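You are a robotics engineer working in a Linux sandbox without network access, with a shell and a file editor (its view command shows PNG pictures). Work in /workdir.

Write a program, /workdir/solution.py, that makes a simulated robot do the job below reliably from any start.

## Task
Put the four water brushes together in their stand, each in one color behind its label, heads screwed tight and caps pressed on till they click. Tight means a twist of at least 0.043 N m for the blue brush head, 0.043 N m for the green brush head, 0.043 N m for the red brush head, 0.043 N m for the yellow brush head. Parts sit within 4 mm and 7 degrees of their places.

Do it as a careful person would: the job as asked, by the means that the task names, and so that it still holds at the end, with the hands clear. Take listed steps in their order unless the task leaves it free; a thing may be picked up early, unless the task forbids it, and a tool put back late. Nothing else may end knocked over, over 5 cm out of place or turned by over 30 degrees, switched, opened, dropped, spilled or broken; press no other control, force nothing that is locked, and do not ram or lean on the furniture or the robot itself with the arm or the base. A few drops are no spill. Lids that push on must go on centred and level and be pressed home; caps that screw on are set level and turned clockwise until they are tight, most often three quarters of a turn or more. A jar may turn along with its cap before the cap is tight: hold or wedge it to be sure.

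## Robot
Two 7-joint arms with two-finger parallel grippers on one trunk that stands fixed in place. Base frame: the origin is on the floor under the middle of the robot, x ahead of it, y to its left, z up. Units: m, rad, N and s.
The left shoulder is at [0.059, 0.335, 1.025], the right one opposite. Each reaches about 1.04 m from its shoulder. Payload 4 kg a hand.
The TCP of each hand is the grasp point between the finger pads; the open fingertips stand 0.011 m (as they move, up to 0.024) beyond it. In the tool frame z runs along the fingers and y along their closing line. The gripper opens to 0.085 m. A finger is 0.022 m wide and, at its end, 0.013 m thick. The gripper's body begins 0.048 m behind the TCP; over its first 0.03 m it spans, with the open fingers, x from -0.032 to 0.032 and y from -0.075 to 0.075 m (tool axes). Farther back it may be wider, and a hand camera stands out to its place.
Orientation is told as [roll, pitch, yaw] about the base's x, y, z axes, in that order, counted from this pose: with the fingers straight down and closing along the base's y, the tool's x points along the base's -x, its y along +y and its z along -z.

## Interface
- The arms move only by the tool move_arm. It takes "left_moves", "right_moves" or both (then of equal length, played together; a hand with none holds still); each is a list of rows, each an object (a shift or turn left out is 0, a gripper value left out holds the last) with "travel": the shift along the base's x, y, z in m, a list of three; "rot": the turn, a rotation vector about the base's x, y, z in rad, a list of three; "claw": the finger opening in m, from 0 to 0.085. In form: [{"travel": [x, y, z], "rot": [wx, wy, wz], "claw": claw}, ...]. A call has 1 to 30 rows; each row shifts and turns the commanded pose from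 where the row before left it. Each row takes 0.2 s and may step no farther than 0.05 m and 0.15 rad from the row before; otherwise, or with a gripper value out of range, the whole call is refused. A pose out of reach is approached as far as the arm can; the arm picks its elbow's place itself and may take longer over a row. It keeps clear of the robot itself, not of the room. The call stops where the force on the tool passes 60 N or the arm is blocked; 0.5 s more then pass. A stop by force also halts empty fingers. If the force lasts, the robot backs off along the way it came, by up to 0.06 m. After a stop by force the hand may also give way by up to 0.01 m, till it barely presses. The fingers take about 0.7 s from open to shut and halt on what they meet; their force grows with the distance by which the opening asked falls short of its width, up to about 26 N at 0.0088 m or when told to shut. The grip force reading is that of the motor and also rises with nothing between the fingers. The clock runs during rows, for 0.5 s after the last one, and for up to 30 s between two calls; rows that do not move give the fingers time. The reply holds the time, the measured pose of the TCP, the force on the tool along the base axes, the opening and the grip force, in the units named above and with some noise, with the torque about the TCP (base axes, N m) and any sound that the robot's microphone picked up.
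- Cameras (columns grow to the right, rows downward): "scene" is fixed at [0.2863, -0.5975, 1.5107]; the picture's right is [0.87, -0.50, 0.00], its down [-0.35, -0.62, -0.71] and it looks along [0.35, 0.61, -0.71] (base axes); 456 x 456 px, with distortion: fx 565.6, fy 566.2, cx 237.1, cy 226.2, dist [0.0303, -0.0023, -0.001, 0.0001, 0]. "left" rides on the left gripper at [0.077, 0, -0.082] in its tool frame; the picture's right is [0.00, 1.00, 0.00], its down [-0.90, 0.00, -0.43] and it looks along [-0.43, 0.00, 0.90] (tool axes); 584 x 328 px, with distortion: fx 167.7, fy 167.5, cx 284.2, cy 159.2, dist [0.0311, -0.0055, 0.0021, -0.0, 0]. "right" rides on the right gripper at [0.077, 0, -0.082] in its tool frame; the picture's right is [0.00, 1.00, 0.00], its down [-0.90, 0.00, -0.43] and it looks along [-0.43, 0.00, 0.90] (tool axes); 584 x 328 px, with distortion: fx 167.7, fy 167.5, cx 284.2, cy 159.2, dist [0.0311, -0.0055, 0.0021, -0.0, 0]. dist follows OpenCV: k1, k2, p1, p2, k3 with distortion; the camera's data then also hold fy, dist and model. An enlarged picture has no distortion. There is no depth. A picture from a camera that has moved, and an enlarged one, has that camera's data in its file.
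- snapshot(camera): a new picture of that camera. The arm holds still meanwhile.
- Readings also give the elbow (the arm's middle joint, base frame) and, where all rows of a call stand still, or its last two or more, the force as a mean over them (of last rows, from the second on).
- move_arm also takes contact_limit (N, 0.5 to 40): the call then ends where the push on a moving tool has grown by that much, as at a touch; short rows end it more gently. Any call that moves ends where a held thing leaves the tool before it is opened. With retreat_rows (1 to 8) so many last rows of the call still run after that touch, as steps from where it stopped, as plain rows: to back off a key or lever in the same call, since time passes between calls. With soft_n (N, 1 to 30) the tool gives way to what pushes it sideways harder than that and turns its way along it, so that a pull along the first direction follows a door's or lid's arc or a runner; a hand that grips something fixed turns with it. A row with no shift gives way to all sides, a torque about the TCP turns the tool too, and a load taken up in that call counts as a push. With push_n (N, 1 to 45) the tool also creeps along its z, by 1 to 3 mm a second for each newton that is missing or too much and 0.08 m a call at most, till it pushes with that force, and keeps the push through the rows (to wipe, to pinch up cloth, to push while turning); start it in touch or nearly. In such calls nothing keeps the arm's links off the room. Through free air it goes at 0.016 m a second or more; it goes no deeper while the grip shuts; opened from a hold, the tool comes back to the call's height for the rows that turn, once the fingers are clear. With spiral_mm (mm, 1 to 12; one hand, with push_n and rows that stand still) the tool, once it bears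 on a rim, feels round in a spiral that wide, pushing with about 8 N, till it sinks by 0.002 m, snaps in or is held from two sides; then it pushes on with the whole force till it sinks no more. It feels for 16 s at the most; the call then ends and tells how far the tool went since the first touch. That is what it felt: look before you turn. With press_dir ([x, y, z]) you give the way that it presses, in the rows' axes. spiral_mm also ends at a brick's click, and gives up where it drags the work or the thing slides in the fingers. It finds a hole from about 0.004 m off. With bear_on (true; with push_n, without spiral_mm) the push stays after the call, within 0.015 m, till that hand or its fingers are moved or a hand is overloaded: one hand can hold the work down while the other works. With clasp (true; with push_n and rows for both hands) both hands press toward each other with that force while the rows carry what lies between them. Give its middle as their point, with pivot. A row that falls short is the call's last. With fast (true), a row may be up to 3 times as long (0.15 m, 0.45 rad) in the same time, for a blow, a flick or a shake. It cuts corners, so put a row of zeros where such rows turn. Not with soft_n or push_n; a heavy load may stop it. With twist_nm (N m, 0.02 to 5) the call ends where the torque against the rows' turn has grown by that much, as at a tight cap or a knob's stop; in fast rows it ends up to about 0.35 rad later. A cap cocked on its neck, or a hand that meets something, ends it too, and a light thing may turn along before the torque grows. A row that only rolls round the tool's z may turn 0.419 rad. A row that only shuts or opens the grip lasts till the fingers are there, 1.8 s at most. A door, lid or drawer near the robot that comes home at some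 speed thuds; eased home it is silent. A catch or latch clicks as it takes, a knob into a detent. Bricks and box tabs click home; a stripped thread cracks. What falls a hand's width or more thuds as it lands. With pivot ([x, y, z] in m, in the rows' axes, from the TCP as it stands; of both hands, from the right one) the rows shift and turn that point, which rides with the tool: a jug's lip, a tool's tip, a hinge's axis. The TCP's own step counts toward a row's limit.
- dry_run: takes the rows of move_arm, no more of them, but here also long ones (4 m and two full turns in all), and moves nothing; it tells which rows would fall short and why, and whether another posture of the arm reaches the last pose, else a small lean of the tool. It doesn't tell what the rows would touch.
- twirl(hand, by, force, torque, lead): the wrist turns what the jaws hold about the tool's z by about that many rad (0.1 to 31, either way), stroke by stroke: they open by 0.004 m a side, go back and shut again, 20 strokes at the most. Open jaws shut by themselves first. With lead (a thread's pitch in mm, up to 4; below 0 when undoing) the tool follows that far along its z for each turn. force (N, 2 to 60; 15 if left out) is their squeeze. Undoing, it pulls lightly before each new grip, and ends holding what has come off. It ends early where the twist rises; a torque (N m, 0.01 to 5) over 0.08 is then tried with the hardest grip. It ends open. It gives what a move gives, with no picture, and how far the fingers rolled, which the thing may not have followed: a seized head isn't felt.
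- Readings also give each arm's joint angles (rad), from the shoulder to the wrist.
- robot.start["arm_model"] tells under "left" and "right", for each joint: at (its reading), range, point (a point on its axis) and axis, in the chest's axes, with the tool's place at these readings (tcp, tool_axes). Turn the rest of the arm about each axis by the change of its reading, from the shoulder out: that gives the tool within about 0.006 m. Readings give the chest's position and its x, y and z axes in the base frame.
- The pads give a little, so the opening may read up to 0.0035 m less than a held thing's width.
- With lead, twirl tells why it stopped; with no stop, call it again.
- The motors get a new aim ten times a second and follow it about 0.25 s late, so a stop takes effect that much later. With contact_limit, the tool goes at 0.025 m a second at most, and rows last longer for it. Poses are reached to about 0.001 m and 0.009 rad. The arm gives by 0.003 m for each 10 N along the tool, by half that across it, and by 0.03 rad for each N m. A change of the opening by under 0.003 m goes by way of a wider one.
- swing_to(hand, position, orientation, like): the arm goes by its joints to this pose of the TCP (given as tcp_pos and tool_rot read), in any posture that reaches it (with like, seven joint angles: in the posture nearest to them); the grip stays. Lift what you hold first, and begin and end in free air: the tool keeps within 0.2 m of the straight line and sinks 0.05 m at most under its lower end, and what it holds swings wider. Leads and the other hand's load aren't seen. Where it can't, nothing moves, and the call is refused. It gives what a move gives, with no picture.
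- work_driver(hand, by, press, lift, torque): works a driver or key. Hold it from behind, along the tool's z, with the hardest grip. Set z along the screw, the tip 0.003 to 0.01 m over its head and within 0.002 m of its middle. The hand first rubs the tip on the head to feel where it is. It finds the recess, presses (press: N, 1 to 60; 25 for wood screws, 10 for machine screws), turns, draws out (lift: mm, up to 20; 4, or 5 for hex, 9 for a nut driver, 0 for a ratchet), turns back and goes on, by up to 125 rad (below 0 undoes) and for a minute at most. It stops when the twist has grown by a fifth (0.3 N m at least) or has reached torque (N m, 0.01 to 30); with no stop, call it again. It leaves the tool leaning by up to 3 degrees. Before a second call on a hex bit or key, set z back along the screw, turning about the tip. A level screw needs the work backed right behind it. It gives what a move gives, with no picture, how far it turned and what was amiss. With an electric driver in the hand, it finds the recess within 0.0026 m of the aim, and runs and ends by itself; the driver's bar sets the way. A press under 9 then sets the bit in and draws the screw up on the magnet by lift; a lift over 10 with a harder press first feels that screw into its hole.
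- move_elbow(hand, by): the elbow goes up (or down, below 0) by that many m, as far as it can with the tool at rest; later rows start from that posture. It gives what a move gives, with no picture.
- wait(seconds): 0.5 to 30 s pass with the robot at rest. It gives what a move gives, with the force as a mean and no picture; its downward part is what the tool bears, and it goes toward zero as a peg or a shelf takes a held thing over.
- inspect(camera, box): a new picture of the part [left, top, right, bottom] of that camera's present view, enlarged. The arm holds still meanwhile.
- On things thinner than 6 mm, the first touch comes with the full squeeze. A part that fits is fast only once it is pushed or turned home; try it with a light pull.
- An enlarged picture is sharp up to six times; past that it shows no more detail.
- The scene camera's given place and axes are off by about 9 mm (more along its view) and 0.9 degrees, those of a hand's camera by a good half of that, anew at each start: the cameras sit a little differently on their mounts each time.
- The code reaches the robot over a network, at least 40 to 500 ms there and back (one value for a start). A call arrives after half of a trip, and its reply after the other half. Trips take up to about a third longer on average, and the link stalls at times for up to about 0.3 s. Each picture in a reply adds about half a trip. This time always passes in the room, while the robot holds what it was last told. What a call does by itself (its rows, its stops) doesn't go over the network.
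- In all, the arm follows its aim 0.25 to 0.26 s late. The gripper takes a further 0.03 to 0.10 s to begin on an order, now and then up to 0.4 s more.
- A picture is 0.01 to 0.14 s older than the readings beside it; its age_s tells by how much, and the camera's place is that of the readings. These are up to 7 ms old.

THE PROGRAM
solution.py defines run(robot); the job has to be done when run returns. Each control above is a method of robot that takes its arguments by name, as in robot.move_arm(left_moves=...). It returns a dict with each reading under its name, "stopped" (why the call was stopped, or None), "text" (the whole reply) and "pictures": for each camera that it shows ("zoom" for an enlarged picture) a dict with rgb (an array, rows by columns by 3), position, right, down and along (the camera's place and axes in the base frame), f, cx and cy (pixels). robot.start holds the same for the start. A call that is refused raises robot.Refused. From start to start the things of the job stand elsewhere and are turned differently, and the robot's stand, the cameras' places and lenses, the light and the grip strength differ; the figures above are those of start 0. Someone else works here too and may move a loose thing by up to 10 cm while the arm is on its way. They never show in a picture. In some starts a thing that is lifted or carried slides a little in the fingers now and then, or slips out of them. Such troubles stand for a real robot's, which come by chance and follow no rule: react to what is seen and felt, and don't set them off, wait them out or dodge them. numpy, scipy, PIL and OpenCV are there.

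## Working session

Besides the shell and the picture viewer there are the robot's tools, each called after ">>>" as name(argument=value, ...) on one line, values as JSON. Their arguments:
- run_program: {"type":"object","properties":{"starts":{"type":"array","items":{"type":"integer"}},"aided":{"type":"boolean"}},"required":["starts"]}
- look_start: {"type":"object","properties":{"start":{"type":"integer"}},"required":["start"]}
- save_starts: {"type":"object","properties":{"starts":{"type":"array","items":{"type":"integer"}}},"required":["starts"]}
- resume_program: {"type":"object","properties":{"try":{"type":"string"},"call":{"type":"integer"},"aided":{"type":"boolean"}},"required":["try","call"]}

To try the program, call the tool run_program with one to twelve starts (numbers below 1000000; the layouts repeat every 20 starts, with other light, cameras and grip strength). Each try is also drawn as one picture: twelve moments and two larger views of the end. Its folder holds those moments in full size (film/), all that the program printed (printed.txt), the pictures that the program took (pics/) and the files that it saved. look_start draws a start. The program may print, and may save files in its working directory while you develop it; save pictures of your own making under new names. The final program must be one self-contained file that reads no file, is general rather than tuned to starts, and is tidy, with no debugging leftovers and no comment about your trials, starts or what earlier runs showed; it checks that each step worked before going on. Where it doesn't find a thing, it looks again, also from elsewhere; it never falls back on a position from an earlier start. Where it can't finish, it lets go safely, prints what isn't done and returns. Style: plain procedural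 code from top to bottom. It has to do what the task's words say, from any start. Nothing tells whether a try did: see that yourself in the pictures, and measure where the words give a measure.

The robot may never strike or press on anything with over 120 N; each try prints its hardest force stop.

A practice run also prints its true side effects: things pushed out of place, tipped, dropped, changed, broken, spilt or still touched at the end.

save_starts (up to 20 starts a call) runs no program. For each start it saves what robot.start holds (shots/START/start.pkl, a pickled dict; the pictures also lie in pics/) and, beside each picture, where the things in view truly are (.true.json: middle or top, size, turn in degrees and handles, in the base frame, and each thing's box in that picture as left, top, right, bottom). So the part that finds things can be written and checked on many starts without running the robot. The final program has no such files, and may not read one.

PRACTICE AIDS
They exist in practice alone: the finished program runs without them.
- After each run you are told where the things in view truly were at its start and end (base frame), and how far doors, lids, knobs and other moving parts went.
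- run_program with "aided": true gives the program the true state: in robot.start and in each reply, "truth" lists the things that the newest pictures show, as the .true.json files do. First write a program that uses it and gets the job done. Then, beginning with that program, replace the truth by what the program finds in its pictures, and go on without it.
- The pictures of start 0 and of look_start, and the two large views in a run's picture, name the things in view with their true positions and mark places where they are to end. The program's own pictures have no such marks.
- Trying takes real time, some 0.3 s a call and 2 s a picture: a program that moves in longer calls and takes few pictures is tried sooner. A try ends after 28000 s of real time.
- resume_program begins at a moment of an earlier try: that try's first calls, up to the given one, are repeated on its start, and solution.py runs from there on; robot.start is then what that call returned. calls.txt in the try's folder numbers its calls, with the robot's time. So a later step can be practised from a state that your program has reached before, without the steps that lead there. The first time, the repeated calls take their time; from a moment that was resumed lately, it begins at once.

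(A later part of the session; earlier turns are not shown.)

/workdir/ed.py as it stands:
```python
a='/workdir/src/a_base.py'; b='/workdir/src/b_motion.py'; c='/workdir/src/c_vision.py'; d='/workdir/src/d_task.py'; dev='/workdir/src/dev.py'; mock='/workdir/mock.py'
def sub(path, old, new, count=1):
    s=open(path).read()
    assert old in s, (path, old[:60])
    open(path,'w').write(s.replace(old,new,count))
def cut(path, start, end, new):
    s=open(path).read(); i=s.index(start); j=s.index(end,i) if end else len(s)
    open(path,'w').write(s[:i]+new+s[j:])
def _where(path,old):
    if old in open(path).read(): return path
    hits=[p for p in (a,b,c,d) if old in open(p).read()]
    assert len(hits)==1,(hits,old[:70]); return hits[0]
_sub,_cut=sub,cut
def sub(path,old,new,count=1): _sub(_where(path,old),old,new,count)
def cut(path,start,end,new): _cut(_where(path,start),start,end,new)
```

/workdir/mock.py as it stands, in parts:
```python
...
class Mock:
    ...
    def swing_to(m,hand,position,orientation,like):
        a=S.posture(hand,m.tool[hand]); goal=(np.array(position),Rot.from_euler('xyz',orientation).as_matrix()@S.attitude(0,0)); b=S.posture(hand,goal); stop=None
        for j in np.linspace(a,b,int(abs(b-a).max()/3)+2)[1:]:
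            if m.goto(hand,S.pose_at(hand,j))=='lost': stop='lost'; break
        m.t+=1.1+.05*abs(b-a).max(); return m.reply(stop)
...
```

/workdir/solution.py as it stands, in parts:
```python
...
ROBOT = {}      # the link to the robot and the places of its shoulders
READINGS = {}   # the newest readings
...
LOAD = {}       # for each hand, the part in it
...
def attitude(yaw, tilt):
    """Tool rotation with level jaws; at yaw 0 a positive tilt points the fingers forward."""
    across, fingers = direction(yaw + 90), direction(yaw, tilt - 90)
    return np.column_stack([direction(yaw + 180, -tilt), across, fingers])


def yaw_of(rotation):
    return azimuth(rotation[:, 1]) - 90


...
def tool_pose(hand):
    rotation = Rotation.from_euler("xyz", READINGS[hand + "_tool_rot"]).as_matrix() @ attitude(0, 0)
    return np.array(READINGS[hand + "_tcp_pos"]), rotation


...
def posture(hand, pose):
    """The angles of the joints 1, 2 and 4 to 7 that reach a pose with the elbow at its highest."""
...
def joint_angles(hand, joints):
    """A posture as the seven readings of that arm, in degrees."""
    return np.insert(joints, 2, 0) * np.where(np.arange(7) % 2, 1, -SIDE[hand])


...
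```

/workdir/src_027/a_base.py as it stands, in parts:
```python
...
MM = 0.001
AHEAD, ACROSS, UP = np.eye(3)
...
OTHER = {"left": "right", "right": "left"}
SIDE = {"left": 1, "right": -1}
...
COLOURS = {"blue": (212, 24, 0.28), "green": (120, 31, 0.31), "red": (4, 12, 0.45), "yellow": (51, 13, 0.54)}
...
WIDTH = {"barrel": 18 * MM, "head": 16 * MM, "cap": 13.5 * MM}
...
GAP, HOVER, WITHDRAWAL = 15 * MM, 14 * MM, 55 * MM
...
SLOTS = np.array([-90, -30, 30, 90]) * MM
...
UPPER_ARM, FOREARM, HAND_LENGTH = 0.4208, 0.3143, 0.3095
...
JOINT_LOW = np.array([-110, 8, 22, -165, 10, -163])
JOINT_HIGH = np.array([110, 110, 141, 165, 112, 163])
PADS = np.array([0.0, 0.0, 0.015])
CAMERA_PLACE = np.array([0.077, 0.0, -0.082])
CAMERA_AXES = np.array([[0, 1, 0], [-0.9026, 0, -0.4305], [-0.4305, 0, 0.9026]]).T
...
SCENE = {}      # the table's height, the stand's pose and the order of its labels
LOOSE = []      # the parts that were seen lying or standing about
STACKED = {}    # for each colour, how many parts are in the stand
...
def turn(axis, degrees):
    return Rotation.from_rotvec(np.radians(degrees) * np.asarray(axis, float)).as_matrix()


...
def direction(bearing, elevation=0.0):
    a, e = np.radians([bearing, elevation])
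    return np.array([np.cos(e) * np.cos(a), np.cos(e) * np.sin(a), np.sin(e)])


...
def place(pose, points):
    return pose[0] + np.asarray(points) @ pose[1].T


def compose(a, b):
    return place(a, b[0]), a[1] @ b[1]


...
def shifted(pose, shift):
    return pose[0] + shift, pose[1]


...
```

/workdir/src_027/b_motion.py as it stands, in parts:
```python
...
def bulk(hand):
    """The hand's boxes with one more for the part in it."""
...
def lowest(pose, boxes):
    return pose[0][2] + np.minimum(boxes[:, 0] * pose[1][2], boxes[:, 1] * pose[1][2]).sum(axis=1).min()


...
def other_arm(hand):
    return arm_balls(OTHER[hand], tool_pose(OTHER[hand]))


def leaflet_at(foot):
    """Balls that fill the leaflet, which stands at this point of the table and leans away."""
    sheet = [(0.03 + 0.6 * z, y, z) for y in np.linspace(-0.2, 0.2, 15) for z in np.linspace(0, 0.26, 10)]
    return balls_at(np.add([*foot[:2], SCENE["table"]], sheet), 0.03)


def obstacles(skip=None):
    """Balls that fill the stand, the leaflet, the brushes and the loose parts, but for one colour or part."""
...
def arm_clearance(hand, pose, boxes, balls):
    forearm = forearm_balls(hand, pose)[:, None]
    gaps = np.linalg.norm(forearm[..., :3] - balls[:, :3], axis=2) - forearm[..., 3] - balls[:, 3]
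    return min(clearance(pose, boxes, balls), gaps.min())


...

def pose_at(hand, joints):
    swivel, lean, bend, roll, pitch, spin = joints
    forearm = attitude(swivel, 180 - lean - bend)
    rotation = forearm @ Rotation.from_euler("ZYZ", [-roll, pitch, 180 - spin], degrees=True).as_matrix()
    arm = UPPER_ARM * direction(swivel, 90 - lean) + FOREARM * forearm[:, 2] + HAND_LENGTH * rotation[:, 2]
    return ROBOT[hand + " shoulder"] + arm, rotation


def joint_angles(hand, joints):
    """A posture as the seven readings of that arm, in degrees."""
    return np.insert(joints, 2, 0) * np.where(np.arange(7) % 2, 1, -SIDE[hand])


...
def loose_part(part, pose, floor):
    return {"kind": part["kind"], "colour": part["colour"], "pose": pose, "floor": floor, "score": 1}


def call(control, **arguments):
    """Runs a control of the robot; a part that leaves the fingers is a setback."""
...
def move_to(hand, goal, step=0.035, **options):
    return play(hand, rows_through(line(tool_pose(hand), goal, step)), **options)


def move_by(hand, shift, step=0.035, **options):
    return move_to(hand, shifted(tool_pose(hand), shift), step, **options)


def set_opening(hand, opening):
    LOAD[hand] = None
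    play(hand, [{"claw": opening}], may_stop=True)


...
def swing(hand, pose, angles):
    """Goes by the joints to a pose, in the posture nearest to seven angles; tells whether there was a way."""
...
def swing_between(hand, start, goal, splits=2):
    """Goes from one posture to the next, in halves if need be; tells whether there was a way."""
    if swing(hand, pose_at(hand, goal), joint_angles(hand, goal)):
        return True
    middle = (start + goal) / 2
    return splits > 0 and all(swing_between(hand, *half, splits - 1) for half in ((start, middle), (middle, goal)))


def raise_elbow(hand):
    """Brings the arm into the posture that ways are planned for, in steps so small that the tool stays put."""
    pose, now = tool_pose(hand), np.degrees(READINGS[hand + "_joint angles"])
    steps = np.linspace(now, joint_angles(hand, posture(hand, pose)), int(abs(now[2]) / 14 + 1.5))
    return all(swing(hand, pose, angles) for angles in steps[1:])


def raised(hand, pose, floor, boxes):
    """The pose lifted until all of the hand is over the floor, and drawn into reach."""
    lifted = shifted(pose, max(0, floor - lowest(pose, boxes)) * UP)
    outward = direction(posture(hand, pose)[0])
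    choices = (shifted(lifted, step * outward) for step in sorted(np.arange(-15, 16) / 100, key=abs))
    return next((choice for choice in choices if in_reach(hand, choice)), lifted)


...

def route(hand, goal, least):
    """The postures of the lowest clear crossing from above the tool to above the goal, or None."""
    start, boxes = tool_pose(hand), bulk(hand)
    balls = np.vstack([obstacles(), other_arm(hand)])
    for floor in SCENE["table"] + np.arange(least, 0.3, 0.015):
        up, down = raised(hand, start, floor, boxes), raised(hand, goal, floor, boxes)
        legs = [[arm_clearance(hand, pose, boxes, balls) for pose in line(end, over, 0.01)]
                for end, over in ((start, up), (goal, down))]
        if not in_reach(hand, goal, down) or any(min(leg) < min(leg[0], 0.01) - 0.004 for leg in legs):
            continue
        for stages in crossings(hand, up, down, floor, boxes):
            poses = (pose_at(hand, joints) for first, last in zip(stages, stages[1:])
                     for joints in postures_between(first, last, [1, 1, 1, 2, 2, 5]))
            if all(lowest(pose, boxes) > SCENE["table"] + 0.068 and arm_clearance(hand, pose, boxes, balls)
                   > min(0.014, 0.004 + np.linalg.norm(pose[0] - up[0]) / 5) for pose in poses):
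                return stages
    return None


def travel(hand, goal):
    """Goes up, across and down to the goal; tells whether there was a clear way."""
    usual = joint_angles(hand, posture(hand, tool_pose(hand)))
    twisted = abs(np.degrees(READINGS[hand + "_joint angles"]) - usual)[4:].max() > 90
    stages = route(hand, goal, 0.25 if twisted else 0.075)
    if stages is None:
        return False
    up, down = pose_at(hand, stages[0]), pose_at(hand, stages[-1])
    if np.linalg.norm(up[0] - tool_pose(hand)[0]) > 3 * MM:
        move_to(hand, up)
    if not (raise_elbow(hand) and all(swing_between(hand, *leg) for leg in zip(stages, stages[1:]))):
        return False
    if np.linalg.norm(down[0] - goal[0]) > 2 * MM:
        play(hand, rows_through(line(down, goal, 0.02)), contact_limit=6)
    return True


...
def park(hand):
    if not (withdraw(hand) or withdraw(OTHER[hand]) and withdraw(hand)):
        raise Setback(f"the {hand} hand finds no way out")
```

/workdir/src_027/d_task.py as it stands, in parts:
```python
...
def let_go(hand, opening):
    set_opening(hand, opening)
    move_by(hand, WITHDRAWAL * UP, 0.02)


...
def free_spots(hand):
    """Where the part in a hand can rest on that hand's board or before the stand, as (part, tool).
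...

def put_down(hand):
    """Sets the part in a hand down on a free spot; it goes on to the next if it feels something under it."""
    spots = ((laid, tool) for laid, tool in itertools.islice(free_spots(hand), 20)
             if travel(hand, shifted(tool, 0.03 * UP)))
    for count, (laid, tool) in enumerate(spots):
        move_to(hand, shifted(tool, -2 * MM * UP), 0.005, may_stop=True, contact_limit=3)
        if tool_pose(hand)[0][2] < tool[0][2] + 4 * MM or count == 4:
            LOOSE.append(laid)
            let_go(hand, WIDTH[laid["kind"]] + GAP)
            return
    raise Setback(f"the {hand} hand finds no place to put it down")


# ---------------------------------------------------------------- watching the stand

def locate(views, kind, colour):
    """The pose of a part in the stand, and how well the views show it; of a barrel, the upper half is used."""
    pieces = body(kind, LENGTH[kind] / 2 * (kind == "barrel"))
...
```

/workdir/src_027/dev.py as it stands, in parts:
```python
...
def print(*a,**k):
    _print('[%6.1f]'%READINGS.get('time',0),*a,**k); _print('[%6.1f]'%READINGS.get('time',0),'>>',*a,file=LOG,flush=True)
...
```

View /workdir/runs/030_start209/film.png

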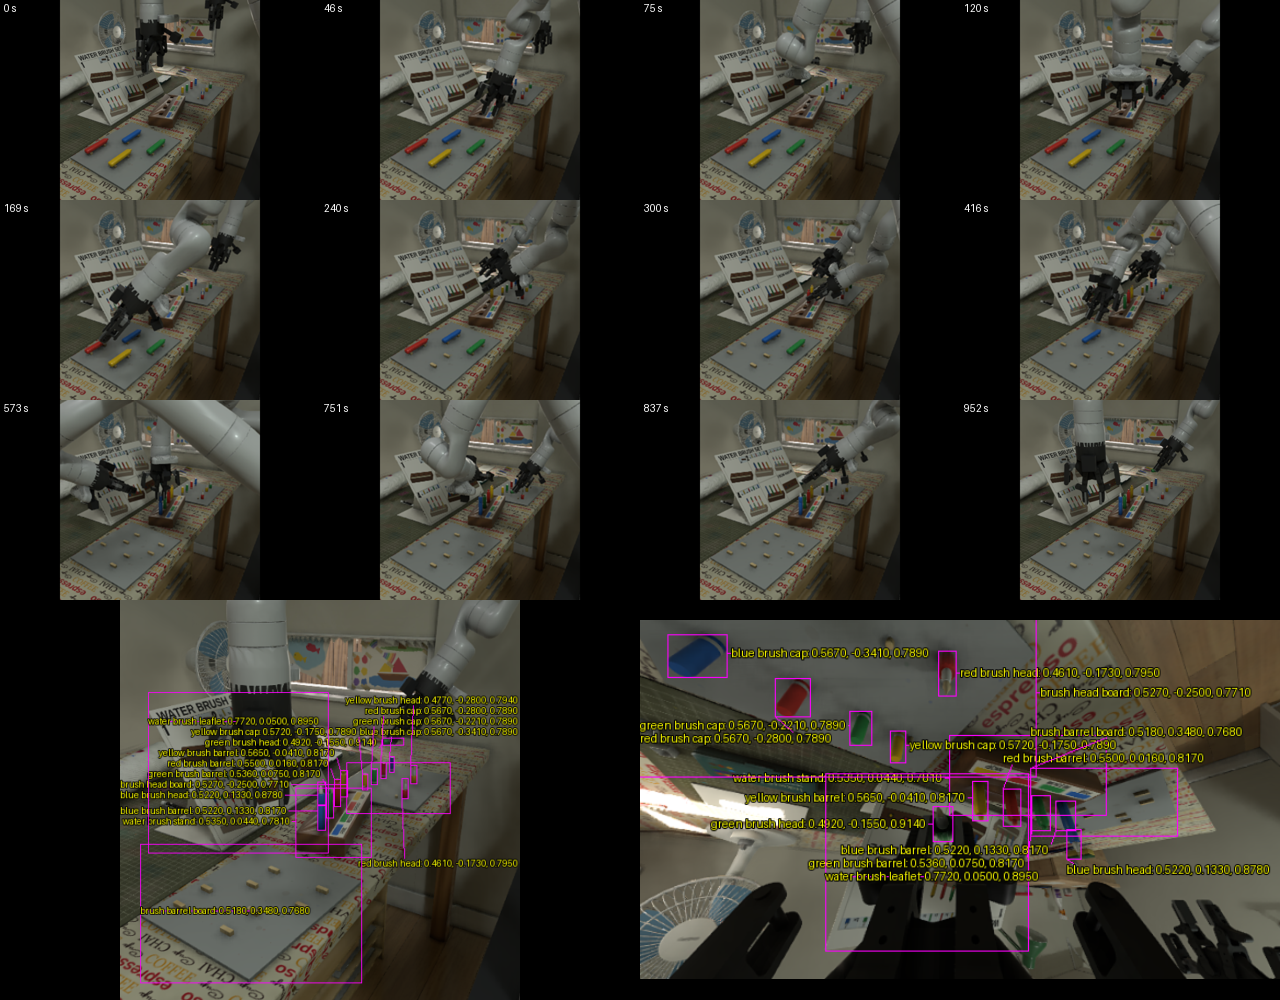

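```bash
cd /workdir; cat build.sh; awk 'NR>=355 && NR<=396' runs/030_start209/calls.txt | awk '{printf "%s:%s:%s ", $1,$2,substr($4,1,4)}'; cat > src/z_stuck.py <<'EOF'


def run(robot):
    np.set_printoptions(precision=3, suppress=True, linewidth=200)
    ROBOT["link"] = robot
    READINGS.update(robot.start)
    ROBOT["left shoulder"], ROBOT["right shoulder"] = np.array([.0609, .3353, 1.025]), np.array([.0583, -.3351, 1.025])
    LOAD.update(left=None, right=None)
    hand = "right"
    pose = tool_pose(hand)
    print("tcp", pose[0], "yaw", yaw_of(pose[1]), "fingers", pose[1][:, 2], "width", READINGS["right_width"])
    now = np.degrees(READINGS[hand + "_joint angles"])
    print("now", now, "planned", joint_angles(hand, posture(hand, pose)), "elbow", READINGS["right_elbow"])
    if "arm_model" in robot.start:
        print("range", np.degrees(robot.start["arm_model"][hand]["range"]).tolist())
    steps = np.linspace(now, joint_angles(hand, posture(hand, pose)), int(abs(now[2]) / 14 + 1.5))
    for angles in steps[1:]:
        orientation = Rotation.from_matrix(pose[1] @ attitude(0, 0).T).as_euler("xyz")
        try:
            r = robot.swing_to(hand=hand, position=pose[0].tolist(), orientation=orientation.tolist(), like=np.radians(angles).tolist())
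            print("ok", angles, np.degrees(r[hand + "_joint angles"]))
        except robot.Refused as e:
            print("refused", angles, e)
EOF
./build.sh z_stuck.py; tail -3 solution.py
```

```text
#!/bin/bash
# usage: build.sh tail.py... ; builds solution.py from the sources
cd /workdir/src; cat a_base.py b_motion.py c_vision.py "$@" > ../solution.py; python -m py_compile ../solution.py
355:711.4:swin 356:712.6:wait 357:712.9:insp 358:717.4:swin 359:720.9:swin 360:724.5:swin 361:726.9:move 362:728.1:wait 363:728.4:insp 364:730.0:wait 365:730.3:insp 366:732.4:move 367:735.4:swin 368:738.2:swin 369:739.3:move 370:740.6:wait 371:740.9:insp 372:744.3:move 373:745.3:move 374:746.9:move 375:748.5:move 376:750.6:swin 377:752.6:swin 378:755.2:move 379:756.2:swin 380:758.7:swin 381:760.0:wait 382:760.3:insp 383:762.8:swin 384:764.1:swin 385:765.5:move 386:769.9:swin 387:774.4:swin 388:775.6:wait 389:775.9:insp 390:780.3:swin 391:784.1:swin 392:785.4:swin 393:790.0:swin 394:794.3:swin 395:795.5:wait 396:795.8:insp             print("ok", angles, np.degrees(r[hand + "_joint angles"]))
        except robot.Refused as e:
            print("refused", angles, e)
```

>>> resume_program(try="030_start209", call=396)

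```text
start 209: the program ran to its end; ended at 789 s after 4 calls; force stops 0; side effects: brushes head green is still touched; picture: runs/031_start209/film.png
truly, at the start (base frame, m): water brush stand middle [0.534, 0.044, 0.781], turned -76.0 degrees; blue brush barrel middle [0.54, 0.297, 0.782], turned -5.0 degrees; green brush barrel middle [0.433, 0.306, 0.782], turned -5.0 degrees; red brush barrel middle [0.604, 0.401, 0.782], turned -5.0 degrees; yellow brush barrel middle [0.497, 0.411, 0.782], turned -5.0 degrees; blue brush head middle [0.478, -0.22, 0.792], turned -90.0 degrees; blue brush cap middle [0.568, -0.34, 0.789], turned -90.0 degrees; green brush head middle [0.478, -0.34, 0.793], turned -90.0 degrees; green brush cap middle [0.568, -0.22, 0.789], turned -90.0 degrees; red brush head middle [0.461, -0.173, 0.795], turned 56.0 degrees; red brush cap middle [0.568, -0.28, 0.789], turned -90.0 degrees; yellow brush head middle [0.478, -0.28, 0.794], turned -90.0 degrees; yellow brush cap middle [0.572, -0.174, 0.789], turned 6.0 degrees; brush barrel board middle [0.518, 0.348, 0.768], turned -95.0 degrees; brush head board middle [0.528, -0.25, 0.771], turned -90.0 degrees; water brush leaflet middle [0.772, 0.05, 0.895], turned -90.0 degrees
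truly, at the end (base frame, m): water brush stand middle [0.535, 0.044, 0.781], turned -76.0 degrees; blue brush barrel middle [0.521, 0.133, 0.817], turned 104.0 degrees; green brush barrel middle [0.536, 0.075, 0.817], turned 104.0 degrees; red brush barrel middle [0.55, 0.016, 0.817], turned 104.0 degrees; yellow brush barrel middle [0.565, -0.042, 0.817], turned 104.0 degrees; blue brush head middle [0.521, 0.133, 0.878], turned 85.0 degrees; blue brush cap middle [0.567, -0.34, 0.789], turned -90.0 degrees; green brush head middle [0.487, -0.157, 0.915], turned -52.0 degrees; green brush cap middle [0.567, -0.219, 0.789], turned -90.0 degrees; red brush head middle [0.458, -0.171, 0.795], turned 61.0 degrees; red brush cap middle [0.567, -0.279, 0.789], turned -90.0 degrees; yellow brush head middle [0.477, -0.279, 0.794], turned -90.0 degrees; yellow brush cap middle [0.571, -0.174, 0.789], turned 6.0 degrees; brush head board middle [0.527, -0.249, 0.771], turned -90.0 degrees; water brush leaflet middle [0.772, 0.05, 0.895], turned -90.0 degrees; brush barrel board middle [0.518, 0.348, 0.768], turned -95.0 degrees
truly, parts that move: watercolour set lid turns from 0 (shut) to 184 (open) degrees: -0 at the start, -0 to -0 on the way, -0 at the end
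tcp [ 0.486 -0.157  0.934] yaw 35.71178318366728 fingers [ 0.463  0.336 -0.82 ] width 0.0155
now [ -32.888   24.523  -59.989  127.025 -115.394  -12.204  -43.201] planned [ 14.574  13.574   0.    127.93  -65.83   13.23  -97.254] elbow [0.1961, -0.4292, 1.4115]
range [[-175.00021824019274, 175.00021824019274], [-125.99972168501448, 125.99972168501448], [-175.00021824019274, 175.00021824019274], [2.000195662801704, 145.00014808714283], [-175.00021824019274, 175.00021824019274], [-117.00027359689463, 117.00027359689463], [-175.00021824019274, 175.00021824019274]]
ok [ -21.022   21.786  -44.992  127.251 -103.003   -5.845  -56.714] [ -32.888   24.523  -59.989  127.025 -115.394  -12.204  -43.201]
refused [ -9.157  19.048 -29.994 127.478 -90.612   0.513 -70.227] it found no way there; nothing moved
refused [  2.708  16.311 -14.997 127.704 -78.221   6.872 -83.741] it found no way there; nothing moved
refused [ 14.574  13.574   0.    127.93  -65.83   13.23  -97.254] it found no way there; nothing moved
```

```bash
cd /workdir; cat src/z_elbow.py | head -24; cat > src/z_stuck.py <<'EOF'


def show(tag, hand="right"):
    pose = tool_pose(hand)
    print(tag, "tcp", pose[0], "yaw %.0f" % yaw_of(pose[1]), "now", np.degrees(READINGS[hand + "_joint angles"]).round(),
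          "planned", joint_angles(hand, posture(hand, pose)).round(), "elbow z", READINGS[hand + "_elbow"][2], "t", READINGS["time"])


def run(robot):
    np.set_printoptions(precision=3, suppress=True, linewidth=200)
    ROBOT["link"] = robot
    READINGS.update(robot.start)
    ROBOT["left shoulder"], ROBOT["right shoulder"] = np.array([.0609, .3353, 1.025]), np.array([.0583, -.3351, 1.025])
    LOAD.update(left=None, right=None)
    hand = "right"
    show("start")
    r = call("move_elbow", hand=hand, by=0.2)
    show("move_elbow"); print(r["text"][:200])
    print("raise", raise_elbow(hand)); show("raised")
    move_by(hand, 0.12 * UP); show("lifted")
    print("raise", raise_elbow(hand)); show("raised")
    pose = tool_pose(hand)
    goal = (pose[0], attitude(yaw_of(pose[1]), 0))
    print("swing", swing(hand, goal, joint_angles(hand, posture(hand, goal)))); show("swung")
EOF
./build.sh z_stuck.py
```

```text
def run(robot):
    begin(robot)
    np.set_printoptions(precision=3, suppress=True, linewidth=200)
    SCENE["stand"] = (np.array([0.6, 0, 0.802]), turn(UP, -90)); SCENE["slots"] = dict(zip(COLOURS, SLOTS)); SCENE["leaflet"] = leaflet_at([0.75, 0])
    def lift(hand, by=0.3):
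        p, t, j = tool_pose(hand), READINGS["time"], np.array(READINGS[hand + "_joint angles"])
        try: r = call("move_elbow", hand=hand, by=by)
        except robot.Refused as e: print("refused", e); return
        q = tool_pose(hand)
        print(hand, by, j, "->", np.array(READINGS[hand + "_joint angles"]), "usual", np.radians(joint_angles(hand, posture(hand, q))), "moved", 1e3 * (q[0] - p[0]), "%.2f deg" % np.degrees(np.linalg.norm(rotvec(q[1] @ p[1].T))), "%.1f s" % (READINGS["time"] - t), r["stopped"],
              [l for l in r["text"].split("\n") if not l.startswith(("left_", "right_", "chest", "time"))])
    lift("left"); lift("right"); lift("right")
    park("left")
    for pos, yaw, tilt in (((0.69, 0.02, 0.99), 80, -23), ((0.57, -0.08, 0.99), -30, -6), ((0.5, 0.05, 0.99), 40, 15), ((0.6, -0.25, 0.95), 0, 0)):
        travel("right", (np.array(pos), attitude(yaw, tilt)))
        c = place(tool_pose("right"), PADS)
        for k in range(4):
            swivel("right", c, -170, 8.4); swivel("right", c, 170, 22, fast=True)
        swivel("right", c, -100, 8.4)
        lift("right"); lift("right")
```

>>> resume_program(try="030_start209", call=396)

```text
start 209: the program ran to its end; ended at 798 s after 9 calls; force stops 0; side effects: brushes head green is still touched; picture: runs/032_start209/film.png
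truly, at the start (base frame, m): water brush stand middle [0.534, 0.044, 0.781], turned -76.0 degrees; blue brush barrel middle [0.54, 0.297, 0.782], turned -5.0 degrees; green brush barrel middle [0.433, 0.306, 0.782], turned -5.0 degrees; red brush barrel middle [0.604, 0.401, 0.782], turned -5.0 degrees; yellow brush barrel middle [0.497, 0.411, 0.782], turned -5.0 degrees; blue brush head middle [0.478, -0.22, 0.792], turned -90.0 degrees; blue brush cap middle [0.568, -0.34, 0.789], turned -90.0 degrees; green brush head middle [0.478, -0.34, 0.793], turned -90.0 degrees; green brush cap middle [0.568, -0.22, 0.789], turned -90.0 degrees; red brush head middle [0.461, -0.173, 0.795], turned 56.0 degrees; red brush cap middle [0.568, -0.28, 0.789], turned -90.0 degrees; yellow brush head middle [0.478, -0.28, 0.794], turned -90.0 degrees; yellow brush cap middle [0.572, -0.174, 0.789], turned 6.0 degrees; brush barrel board middle [0.518, 0.348, 0.768], turned -95.0 degrees; brush head board middle [0.528, -0.25, 0.771], turned -90.0 degrees; water brush leaflet middle [0.772, 0.05, 0.895], turned -90.0 degrees
truly, at the end (base frame, m): water brush stand middle [0.535, 0.044, 0.781], turned -76.0 degrees; blue brush barrel middle [0.521, 0.133, 0.817], turned 104.0 degrees; green brush barrel middle [0.536, 0.075, 0.817], turned 104.0 degrees; red brush barrel middle [0.55, 0.016, 0.817], turned 104.0 degrees; yellow brush barrel middle [0.565, -0.042, 0.817], turned 104.0 degrees; blue brush head middle [0.521, 0.133, 0.878], turned 85.0 degrees; blue brush cap middle [0.567, -0.34, 0.789], turned -90.0 degrees; green brush head middle [0.484, -0.158, 1.036], turned -52.0 degrees; green brush cap middle [0.567, -0.219, 0.789], turned -90.0 degrees; red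 brush head middle [0.458, -0.171, 0.795], turned 61.0 degrees; red brush cap middle [0.567, -0.279, 0.789], turned -90.0 degrees; yellow brush head middle [0.477, -0.279, 0.794], turned -90.0 degrees; yellow brush cap middle [0.571, -0.174, 0.789], turned 6.0 degrees; brush head board middle [0.527, -0.249, 0.771], turned -90.0 degrees; water brush leaflet middle [0.772, 0.05, 0.895], turned -90.0 degrees; brush barrel board middle [0.518, 0.348, 0.768], turned -95.0 degrees
start tcp [ 0.487 -0.157  0.934] yaw 36 now [ -33.   25.  -60.  127. -115.  -12.  -43.] planned [ 15.  14.   0. 128. -66.  13. -97.] elbow z 1.4068 t 786.6
move_elbow tcp [ 0.487 -0.157  0.934] yaw 36 now [ -23.   19.  -44.  127. -160.   -6.    0.] planned [ 15.  14.   0. 128. -66.  13. -97.] elbow z 1.4216 t 789.6
time: 789.6
left_tcp_pos: [0.4804, 0.1043, 0.9653]
left_tool_rot: [-0.004, -0.874, 0.007]
left_wrist_force: [0.8, -0.4, -0.7]
left_wrist_torque: [-0.02, 0.0, 0.02]
left_width: 0.0328
left_finger_force
raise False
raised tcp [ 0.486 -0.156  0.934] yaw 36 now [ -26.   20.  -49.  127. -142.   -7.  -18.] planned [ 15.  14.   0. 128. -66.  13. -97.] elbow z 1.4199 t 791.7
lifted tcp [ 0.484 -0.158  1.055] yaw 36 now [ -59.   21.  -92.  114. -153.  -34.   -9.] planned [  15.    1.    0.  115.  -22.   33. -144.] elbow z 1.4213 t 793.6
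raise False
raised tcp [ 0.483 -0.157  1.055] yaw 36 now [ -58.   25.  -96.  114. -142.  -37.  -18.] planned [  15.    1.    0.  115.  -22.   33. -144.] elbow z 1.4093 t 797.1
swing False
swung tcp [ 0.483 -0.157  1.055] yaw 36 now [ -58.   25.  -96.  114. -142.  -37.  -18.] planned [  15.    1.    0.  115.  -22.   33. -144.] elbow z 1.4093 t 797.1
```

```bash
cd /workdir; ./build.sh d_task.py; python - <<'EOF'
import re,glob,numpy as np,ast
import solution as S
S.ROBOT['left shoulder']=np.array([.0609,.3353,1.025]); S.ROBOT['right shoulder']=np.array([.0583,-.3351,1.025])
n=0;low=0
for f in sorted(glob.glob('runs/0[12]*/log.txt')):
    if not f[5:8] in('018','019','020','022'): continue
    neg=[];tw=[];ref=[];j3=0
    for l in open(f):
        if 'RAISED' in l and 'swing_to' in l: ref.append(l[:9])
        m=re.search(r"\] (\d+) (\w+) \[.*?\] (left|right) .* p \[(.*?)\] yaw (\S+) tilt (\S+) .* j (\[.*?\])",l)
        if not m: continue
        j=np.degrees(ast.literal_eval(m[7])); n+=1; j3=max(j3,abs(j[2]))
        if j[5]<0: neg.append(l[:9])
        p=np.array(m[4].split(),float); u=S.joint_angles(m[3],S.posture(m[3],(p,S.attitude(float(m[5]),float(m[6])))))
        if abs(j-u)[4:].max()>90 and m[2]=='move_arm' and 'travel' in l: tw.append((l[:9],j.round().tolist(),u.round().tolist()))
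    if neg or tw or ref: print(f[5:-8],'neg',neg[:3],len(neg),'twisted',tw[:1],len(tw),'refused',ref[:4],len(ref),'max j3 %.0f'%j3)
print(n)
EOF
```

```text
018_start13 neg [] 0 twisted [('[   3.6] ', [-40.0, 40.0, -69.0, 80.0, 34.0, 86.0, 149.0], [-1.0, 23.0, 0.0, 80.0, -0.0, 77.0, -179.0])] 1 refused [] 0 max j3 69
018_start14 neg [] 0 twisted [] 0 refused ['[ 397.4] '] 1 max j3 92
018_start6 neg [] 0 twisted [] 0 refused ['[1237.0] '] 1 max j3 80
018_start8 neg [] 0 twisted [('[   4.2] ', [-40.0, 40.0, -74.0, 80.0, 34.0, 86.0, 149.0], [-2.0, 21.0, 0.0, 82.0, -0.0, 76.0, -178.0])] 1 refused [] 0 max j3 74
019_start0 neg [] 0 twisted [] 0 refused ['[ 308.3] ', '[ 448.4] ', '[1597.2] '] 3 max j3 69
019_start13 neg [] 0 twisted [('[   3.4] ', [-40.0, 40.0, -69.0, 80.0, 34.0, 86.0, 149.0], [-0.0, 23.0, 0.0, 80.0, -0.0, 77.0, -180.0])] 1 refused [] 0 max j3 74
019_start14 neg [] 0 twisted [] 0 refused ['[1142.4] '] 1 max j3 92
019_start16 neg [] 0 twisted [] 0 refused ['[ 158.1] '] 1 max j3 86
019_start7 neg [] 0 twisted [] 0 refused ['[ 455.1] ', '[1388.1] ', '[1430.2] '] 3 max j3 92
020_start32 neg [] 0 twisted [] 0 refused ['[ 619.2] '] 1 max j3 80
020_start40 neg [] 0 twisted [] 0 refused ['[ 903.3] '] 1 max j3 86
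022_start44 neg [] 0 twisted [] 0 refused ['[ 191.1] '] 1 max j3 86
022_start47 neg [] 0 twisted [] 0 refused ['[ 286.9] ', '[ 289.4] ', '[ 291.4] '] 3 max j3 92
022_start57 neg [] 0 twisted [] 0 refused ['[ 633.2] ', '[1325.7] ', '[1426.7] '] 3 max j3 69
022_start59 neg [] 0 twisted [('[   3.2] ', [-34.0, 34.0, -57.0, 80.0, 29.0, 80.0, 155.0], [-0.0, 23.0, 0.0, 80.0, -0.0, 77.0, -180.0])] 1 refused ['[ 258.1] '] 1 max j3 97
31677
```

```bash
cd /workdir && cat > e.py <<'EOF'
from ed import *
sub(a,'''def pose_at(hand, joints):
    swivel, lean, bend, roll, pitch, spin = joints
    forearm = attitude(swivel, 180 - lean - bend)
    rotation = forearm @ Rotation.from_euler("ZYZ", [-roll, pitch, 180 - spin], degrees=True).as_matrix()
    arm = UPPER_ARM * direction(swivel, 90 - lean) + FOREARM * forearm[:, 2] + HAND_LENGTH * rotation[:, 2]
    return ROBOT[hand + " shoulder"] + arm, rotation
''','''def pose_at(hand, joints, third=0):
    """The tool's pose in a posture; the third joint takes the elbow away from its highest place."""
    swivel, lean, bend, roll, pitch, spin = joints
    upper_arm, wrist = Rotation.from_euler("ZYZ", [[swivel, lean, -third], [-roll, pitch, 180 - spin]],
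                                           degrees=True).as_matrix()
    forearm = upper_arm @ turn(ACROSS, bend)
    arm = UPPER_ARM * upper_arm + FOREARM * forearm + HAND_LENGTH * forearm @ wrist
    return ROBOT[hand + " shoulder"] + arm[:, 2], forearm @ wrist
''')
sub(a,'''    return np.insert(joints, 2, 0) * np.where(np.arange(7) % 2, 1, -SIDE[hand])
''','''    return np.insert(joints, 2, 0) * JOINT_SIGNS[hand]
''')
sub(a,'''JOINT_HIGH = np.array([110, 110, 141, 165, 112, 163])
''','''JOINT_HIGH = np.array([110, 110, 141, 165, 112, 163])
JOINT_SIGNS = {"left": np.array([-1, 1, -1, 1, -1, 1, -1]), "right": np.ones(7)}
''')
sub(b,'''    return all(swing(hand, pose, angles) for angles in steps[1:])
''','''    return now[5] > 0 and all(swing(hand, pose, angles) for angles in steps[1:])
''')
sub(b,'''def route(hand, goal, least):''','''def is_clear(hand, start, poses, balls):
    """Whether the hand stays over the table and off the balls in these poses; near the start less room will do."""
    boxes = bulk(hand)
    return all(lowest(pose, boxes) > SCENE["table"] + 0.068 and arm_clearance(hand, pose, boxes, balls)
               > min(0.014, 0.004 + np.linalg.norm(pose[0] - start[0]) / 5) for pose in poses)


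def route(hand, goal, least):''')
sub(b,'''            if all(lowest(pose, boxes) > SCENE["table"] + 0.068 and arm_clearance(hand, pose, boxes, balls)
                   > min(0.014, 0.004 + np.linalg.norm(pose[0] - up[0]) / 5) for pose in poses):
''','''            if is_clear(hand, up, poses, balls):
''')
sub(b,'''def travel(hand, goal):''','''def unwind(hand):
    """Brings an arm whose wrist has turned over back into the planned posture, rising as far as that takes."""
    start, now = tool_pose(hand), np.degrees(READINGS[hand + "_joint angles"])
    balls = np.vstack([obstacles(), other_arm(hand)])
    for floor in SCENE["table"] + np.arange(0.15, 0.4, 0.04):
        steps = np.linspace(now, joint_angles(hand, posture(hand, raised(hand, start, floor, bulk(hand)))), 25)
        poses = [pose_at(hand, np.delete(joints, 2), joints[2]) for joints in steps * JOINT_SIGNS[hand]]
        if is_clear(hand, start, poses[1:], balls):
            for pose, angles in zip(poses[6::6], steps[6::6]):
                if not swing(hand, pose, angles):
                    break
            return


def travel(hand, goal):''')
sub(b,'''    if not (raise_elbow(hand) and all(swing_between(hand, *leg) for leg in zip(stages, stages[1:]))):
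        return False
''','''    if not raise_elbow(hand):
        unwind(hand)
        return False
    if not all(swing_between(hand, *leg) for leg in zip(stages, stages[1:])):
        return False
''')
EOF
python e.py && ./build.sh d_task.py && python - <<'EOF'
import numpy as np, solution as S, final_027 as O
for M in (S,O):
    M.ROBOT['left shoulder']=np.array([.0609,.3353,1.025]); M.ROBOT['right shoulder']=np.array([.0583,-.3351,1.025])
rng=np.random.default_rng(0); e=0
for _ in range(200):
    j=rng.uniform(S.JOINT_LOW,S.JOINT_HIGH)
    for h in S.SIDE:
        a,b=S.pose_at(h,j),O.pose_at(h,j); e=max(e,abs(a[0]-b[0]).max(),abs(a[1]-b[1]).max(),abs(S.joint_angles(h,j)-O.joint_angles(h,j)).max())
print('same as before',e)
for h,q,want in (('right',[-32.888,24.523,-59.989,127.025,-115.394,-12.204,-43.201],'.486 -.157 .934 yaw 35.7'),('right',[-58,25,-96,114,-142,-37,-18],'.483 -.157 1.055 yaw 36'),('left',np.degrees([-0.225,0.522,-0.853,1.391,0.391,1.403,2.517]),'.5068 .1967 1.0325 yaw 0')):
    q=np.array(q)*S.JOINT_SIGNS[h]; p=S.pose_at(h,np.delete(q,2),q[2]); print(p[0].round(4),round(S.yaw_of(p[1]),1),p[1][:,2].round(3),want)
EOF
```

```text
same as before 7.771561172376096e-16
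[ 0.4961 -0.163   0.9296] 35.7 [ 0.463  0.335 -0.821] .486 -.157 .934 yaw 35.7
[ 0.4958 -0.162   1.0497] 36.8 [ 0.466  0.335 -0.819] .483 -.157 1.055 yaw 36
[0.5164 0.2008 1.0276] -0.1 [-0.  0. -1.] .5068 .1967 1.0325 yaw 0
```

```bash
cd /workdir && cat > e.py <<'EOF'
from ed import *
cut(d,'def put_down(hand):','# ---------------------------------------------------------------- watching the stand','''def put_down(hand):
    """Sets the part in a hand down on a free spot, the next one if it feels something under it, or else right below."""
    spots = ((laid, tool) for laid, tool in itertools.islice(free_spots(hand), 20)
             if travel(hand, shifted(tool, 0.03 * UP)))
    for count, (laid, tool) in enumerate(spots):
        move_to(hand, shifted(tool, -2 * MM * UP), 0.005, may_stop=True, contact_limit=3)
        if tool_pose(hand)[0][2] < tool[0][2] + 4 * MM or count == 4:
            break
    else:
        move_by(hand, (SCENE["table"] - lowest(tool_pose(hand), bulk(hand))) * UP, 0.005, may_stop=True,
                contact_limit=3)
        laid = loose_part(LOAD[hand], compose(tool_pose(hand), LOAD[hand]["grip"]), SCENE["table"])
    LOOSE.append(laid)
    let_go(hand, WIDTH[laid["kind"]] + GAP)


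''')
EOF
python e.py; cat > src/z_stuck.py <<'EOF'


def show(tag, hand="right"):
    pose = tool_pose(hand)
    print(tag, hand, "tcp", pose[0], "yaw %.0f" % yaw_of(pose[1]), "now", np.degrees(READINGS[hand + "_joint angles"]).round(),
          "planned", joint_angles(hand, posture(hand, pose)).round(), "t", READINGS["time"])


def run(robot):
    np.set_printoptions(precision=3, suppress=True, linewidth=200)
    ROBOT["link"] = robot
    READINGS.update(robot.start)
    ROBOT["left shoulder"], ROBOT["right shoulder"] = np.array([.0609, .3353, 1.025]), np.array([.0583, -.3351, 1.025])
    LOAD.update(left=None, right=None)
    SCENE.update(table=0.76, stand=(np.array([0.535, 0.044, 0.802]), turn(UP, -76)), slots=dict(zip(COLOURS, SLOTS)))
    SCENE["leaflet"] = leaflet_at([0.66, 0.05])
    STACKED.update(blue=2, green=1, red=1, yellow=1)
    real = swing
    def traced(hand, pose, angles):
        ok = real(hand, pose, angles)
        if TRACE: print("    swing", ok, angles.round(), "->", np.degrees(READINGS[hand + "_joint angles"]).round(), tool_pose(hand)[0])
        return ok
    globals()["swing"] = traced
    global TRACE
    TRACE = True
    show("start")
    goal = (np.array([0.5, -0.3, 0.95]), attitude(-60, 0))
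    for k in range(3):
        ok = travel("right", goal); show(f"travel {ok}")
        if ok: break
    TRACE = False
    rng = np.random.default_rng(1)
    for hand in ("left", "right"):
        park(OTHER[hand])
        n = 0
        while n < 9:
            joints = rng.uniform([-30, 10, 80, -160, 11, -160], [30, 50, 138, 160, 22, 160])
            pose = pose_at(hand, joints)
            high = lowest(pose, bulk(hand)) - 0.76
            if not (0.075 < high < 0.14 and 0.4 < pose[0][0] < 0.66 and -0.05 < SIDE[hand] * (pose[0][1] - 0.044) < 0.4
                    and arm_clearance(hand, pose, bulk(hand), np.vstack([obstacles(), other_arm(hand)])) > 0.09):
                continue
            if not travel(hand, pose): continue
            # turn the wrist over, through the straight posture
            over = joints * [1, 1, 1, 1, -1, 1]
            if not is_clear(hand, pose, [pose_at(hand, j) for j in np.linspace(joints, over, 9)], np.vstack([obstacles(), other_arm(hand)])): continue
            real(hand, pose_at(hand, over), joint_angles(hand, over))
            if n % 2: call("move_elbow", hand=hand, by=-0.03)
            n += 1
            show("flipped", hand)
            goal = (np.array([0.5, 0.044 + 0.3 * SIDE[hand], 0.95]), attitude(60 * SIDE[hand], 0))
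            t = READINGS["time"]
            oks = []
            for k in range(4):
                oks.append(travel(hand, goal))
                if oks[-1]: break
            print("     ", oks, "%.0f s" % (READINGS["time"] - t), np.degrees(READINGS[hand + "_joint angles"]).round())
            if not oks[-1]: return
EOF
./build.sh z_stuck.py; awk 'length>120{print FILENAME": "FNR}' src/[abcd]_*.py
```

```text
(no output)
```

>>> resume_program(try="030_start209", call=396)

```text
start 209: the program crashed; ended at 1179 s after 110 calls; force stops 0; side effects: none; picture: runs/033_start209/film.png
truly, at the start (base frame, m): water brush stand middle [0.534, 0.044, 0.781], turned -76.0 degrees; blue brush barrel middle [0.54, 0.297, 0.782], turned -5.0 degrees; green brush barrel middle [0.433, 0.306, 0.782], turned -5.0 degrees; red brush barrel middle [0.604, 0.401, 0.782], turned -5.0 degrees; yellow brush barrel middle [0.497, 0.411, 0.782], turned -5.0 degrees; blue brush head middle [0.478, -0.22, 0.792], turned -90.0 degrees; blue brush cap middle [0.568, -0.34, 0.789], turned -90.0 degrees; green brush head middle [0.478, -0.34, 0.793], turned -90.0 degrees; green brush cap middle [0.568, -0.22, 0.789], turned -90.0 degrees; red brush head middle [0.461, -0.173, 0.795], turned 56.0 degrees; red brush cap middle [0.568, -0.28, 0.789], turned -90.0 degrees; yellow brush head middle [0.478, -0.28, 0.794], turned -90.0 degrees; yellow brush cap middle [0.572, -0.174, 0.789], turned 6.0 degrees; brush barrel board middle [0.518, 0.348, 0.768], turned -95.0 degrees; brush head board middle [0.528, -0.25, 0.771], turned -90.0 degrees; water brush leaflet middle [0.772, 0.05, 0.895], turned -90.0 degrees
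truly, at the end (base frame, m): water brush stand middle [0.535, 0.044, 0.781], turned -76.0 degrees; blue brush barrel middle [0.521, 0.133, 0.817], turned 104.0 degrees; green brush barrel middle [0.536, 0.075, 0.817], turned 104.0 degrees; red brush barrel middle [0.55, 0.016, 0.817], turned 104.0 degrees; yellow brush barrel middle [0.565, -0.042, 0.817], turned 104.0 degrees; blue brush head middle [0.521, 0.133, 0.878], turned 85.0 degrees; blue brush cap middle [0.567, -0.339, 0.789], turned -90.0 degrees; green brush head middle [0.593, -0.335, 0.776], turned -58.0 degrees; green brush cap middle [0.567, -0.219, 0.789], turned -90.0 degrees; red brush head middle [0.458, -0.171, 0.795], turned 61.0 degrees; red brush cap middle [0.567, -0.279, 0.789], turned -90.0 degrees; yellow brush head middle [0.477, -0.279, 0.794], turned -90.0 degrees; yellow brush cap middle [0.571, -0.174, 0.789], turned 6.0 degrees; brush head board middle [0.527, -0.249, 0.771], turned -90.0 degrees; brush barrel board middle [0.518, 0.348, 0.768], turned -95.0 degrees; watercolour set lid middle [0.784, -0.325, 0.779], turned to -0.0 degrees (shut 0.0, open 184.0)
truly, parts that move: watercolour set lid turns from 0 (shut) to 184 (open) degrees: -0 at the start, -0 to -0 on the way, -0 at the end
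9.   -0.  126.  134.   20. -148.] t 891.8
      [True] 34 s [ -4.  23.  -3.  96.   1.  61. 121.]
flipped left tcp [0.479 0.511 0.92 ] yaw 8 now [-63.  26. -59. 133. -76. -34. -83.] planned [-16.  14.  -0. 135. 125.  12.  72.] t 944.3
      [False, True] 23 s [ -3.  23.  -2.  96.   1.  61. 121.]
flipped left tcp [0.53  0.285 0.864] yaw 37 now [ -3.  25.   1. 123. 119. -16.  21.] planned [  -3.   25.   -0.  123.  -60.   15. -160.] t 1000.2
      [False, True] 17 s [ -3.  23.  -1.  96.   0.  61. 122.]
flipped left tcp [0.617 0.473 1.015] yaw -164 now [-53.  26. -55. 122. -56. -32.  66.] planned [ -10.   16.   -0.  124.  154.   17. -154.] t 1028.9
      [False, True] 33 s [ -3.  23.  -1.  96.   1.  61. 121.]
flipped left tcp [0.53  0.478 0.964] yaw -171 now [-14.  12.  -0. 133. -33. -12.  45.] planned [ -12.   12.   -0.  133.  144.   13. -132.] t 1068.5
      [True] 23 s [ -3.  23.  -1.  96.   1.  61. 122.]
flipped left tcp [0.559 0.513 0.953] yaw 12 now [-58.  28. -52. 126. -61. -28. -99.] planned [-18.  18.  -0. 128. 162.  12.  29.] t 1112.5
      [False, True] 22 s [ -3.  23.  -2.  96.   1.  61. 121.]
flipped left tcp [0.613 0.189 0.966] yaw -192 now [  5.  21.  -3. 120.  64. -15. -70.] planned [   8.   21.   -0.  120. -117.   15.  110.] t 1148.3
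      [False, True] 20 s [ -3.  23.  -1.  96.   1.  61. 121.]
Traceback (most recent call last):
  File "solution.py", line 915, in run
    if not travel(hand, pose): continue
           ~~~~~~^^^^^^^^^^^^
  File "solution.py", line 480, in travel
    if not all(swing_between(hand, *leg) for leg in zip(stages, stages[1:])):
           ~~~^^^^^^^^^^^^^^^^^^^^^^^^^^^^^^^^^^^^^^^^^^^^^^^^^^^^^^^^^^^^^^
  File "solution.py", line 480, in <genexpr>
    if not all(swing_between(hand, *leg) for leg in zip(stages, stages[1:])):
               ~~~~~~~~~~~~~^^^^^^^^^^^^
  File "solution.py", line 391, in swing_between
    if swing(hand, pose_at(hand, goal), joint_angles(hand, goal)):
       ~~~~~^^^^^^^^^^^^^^^^^^^^^^^^^^^^^^^^^^^^^^^^^^^^^^^^^^^^^
  File "solution.py", line 892, in traced
    ok = real(hand, pose, angles)
  File "solution.py", line 385, in swing
    raise Setback(reply["stopped"])
<run_path>.Setback: stopped (right hand): the held thing left the tool; the commanded pose is now the measured one
```

```bash
cd /workdir; head -22 runs/033_start209/printed.txt | cut -c1-200; python - <<'EOF'
from ed import *
z='/workdir/src/z_stuck.py'
s=open(z).read()
s=s.replace('for hand in ("left", "right"):','''move_to("right", (np.array([0.5, -0.38, 0.82]), attitude(-60, 0)), 0.005, may_stop=True, contact_limit=3)
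    move_by("right", -0.04 * UP, 0.005, may_stop=True, contact_limit=3)
    set_opening("right", 0.033); move_by("right", 0.1 * UP)
    for hand in ("right",):''').replace('default_rng(1)','default_rng(2)').replace('n < 9','n < 14')
open(z,'w').write(s)
EOF
./build.sh z_stuck.py
```

```text
start right tcp [ 0.487 -0.157  0.934] yaw 36 now [ -33.   25.  -60.  127. -115.  -12.  -43.] planned [ 15.  14.   0. 128. -66.  13. -97.] t 786.6
    swing True [ -21.   22.  -45.  127. -103.   -6.  -57.] -> [ -21.   23.  -44.  127. -104.   -6.  -54.] [ 0.509 -0.159  0.925]
    swing True [ -9.  19. -30. 127. -90.   1. -71.] -> [  -8.   19.  -28.  127. -101.    1.  -59.] [ 0.51  -0.154  0.926]
    swing True [  3.  16. -15. 128. -77.   7. -85.] -> [  1.  16. -15. 128. -82.   7. -80.] [ 0.503 -0.152  0.931]
    swing True [ 15.  13.   0. 128. -65.  13. -99.] -> [ 12.  13.  -1. 128. -65.  14. -97.] [ 0.486 -0.157  0.936]
travel False right tcp [ 0.486 -0.157  0.936] yaw 36 now [ 12.  13.  -1. 128. -65.  14. -97.] planned [ 15.  13.   0. 128. -65.  13. -98.] t 794.3
    swing True [ 10.  18.   0. 112. -33.  37.   9.] -> [  8.  18.  -0. 112. -32.  38.   9.] [ 0.496 -0.159  0.944]
    swing True [  5.  23.   0.  95.   0.  61. 115.] -> [  2.  23.  -2.  96.   1.  61. 115.] [ 0.5   -0.3    0.951]
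travel True right tcp [ 0.5   -0.3    0.951] yaw -60 now [  2.  23.  -2.  96.   1.  61. 115.] planned [  5.  24.   0.  95.  -0.  62. 115.] t 808.3
flipped left tcp [0.604 0.177 0.948] yaw -230 now [  4.  23.  -3. 121.  58. -17. -11.] planned [   8.   23.   -0.  122. -123.   18.  168.] t 835.5
      [False, True] 20 s [ -2.  23.   0.  96.  -0.  61. 122.]
flipped left tcp [0.561 0.159 0.922] yaw 69 now [ 48.  30.  53. 127.  73. -43.  22.] planned [  10.   23.   -0.  126. -123.   19. -137.] t 865.9
      [False, True] 18 s [ -3.  23.  -1.  96.   0.  61. 122.]
flipped left tcp [0.546 0.584 0.962] yaw -142 now [-20.  20.   1. 126. -44. -19.  31.] planned [ -19.   19.   -0.  126.  134.   20. -148.] t 891.8
      [True] 34 s [ -4.  23.  -3.  96.   1.  61. 121.]
flipped left tcp [0.479 0.511 0.92 ] yaw 8 now [-63.  26. -59. 133. -76. -34. -83.] planned [-16.  14.  -0. 135. 125.  12.  72.] t 944.3
      [False, True] 23 s [ -3.  23.  -2.  96.   1.  61. 121.]
flipped left tcp [0.53  0.285 0.864] yaw 37 now [ -3.  25.   1. 123. 119. -16.  21.] planned [  -3.   25.   -0.  123.  -60.   15. -160.] t 1000.2
      [False, True] 17 s [ -3.  23.  -1.  96.   0.  61. 122.]
flipped left tcp [0.617 0.473 1.015] yaw -164 now [-53.  26. -55. 122. -56. -32.  66.] planned [ -10.   16.   -0.  124.  154.   17. -154.] t 1028.9
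      [False, True] 33 s [ -3.  23.  -1.  96.   1.  61. 121.]
flipped left tcp [0.53  0.478 0.964] yaw -171 now [-14.  12.  -0. 133. -33. -12.  45.] planned [ -12.   12.   -0.  133.  144.   13. -132.] t 1068.5
```

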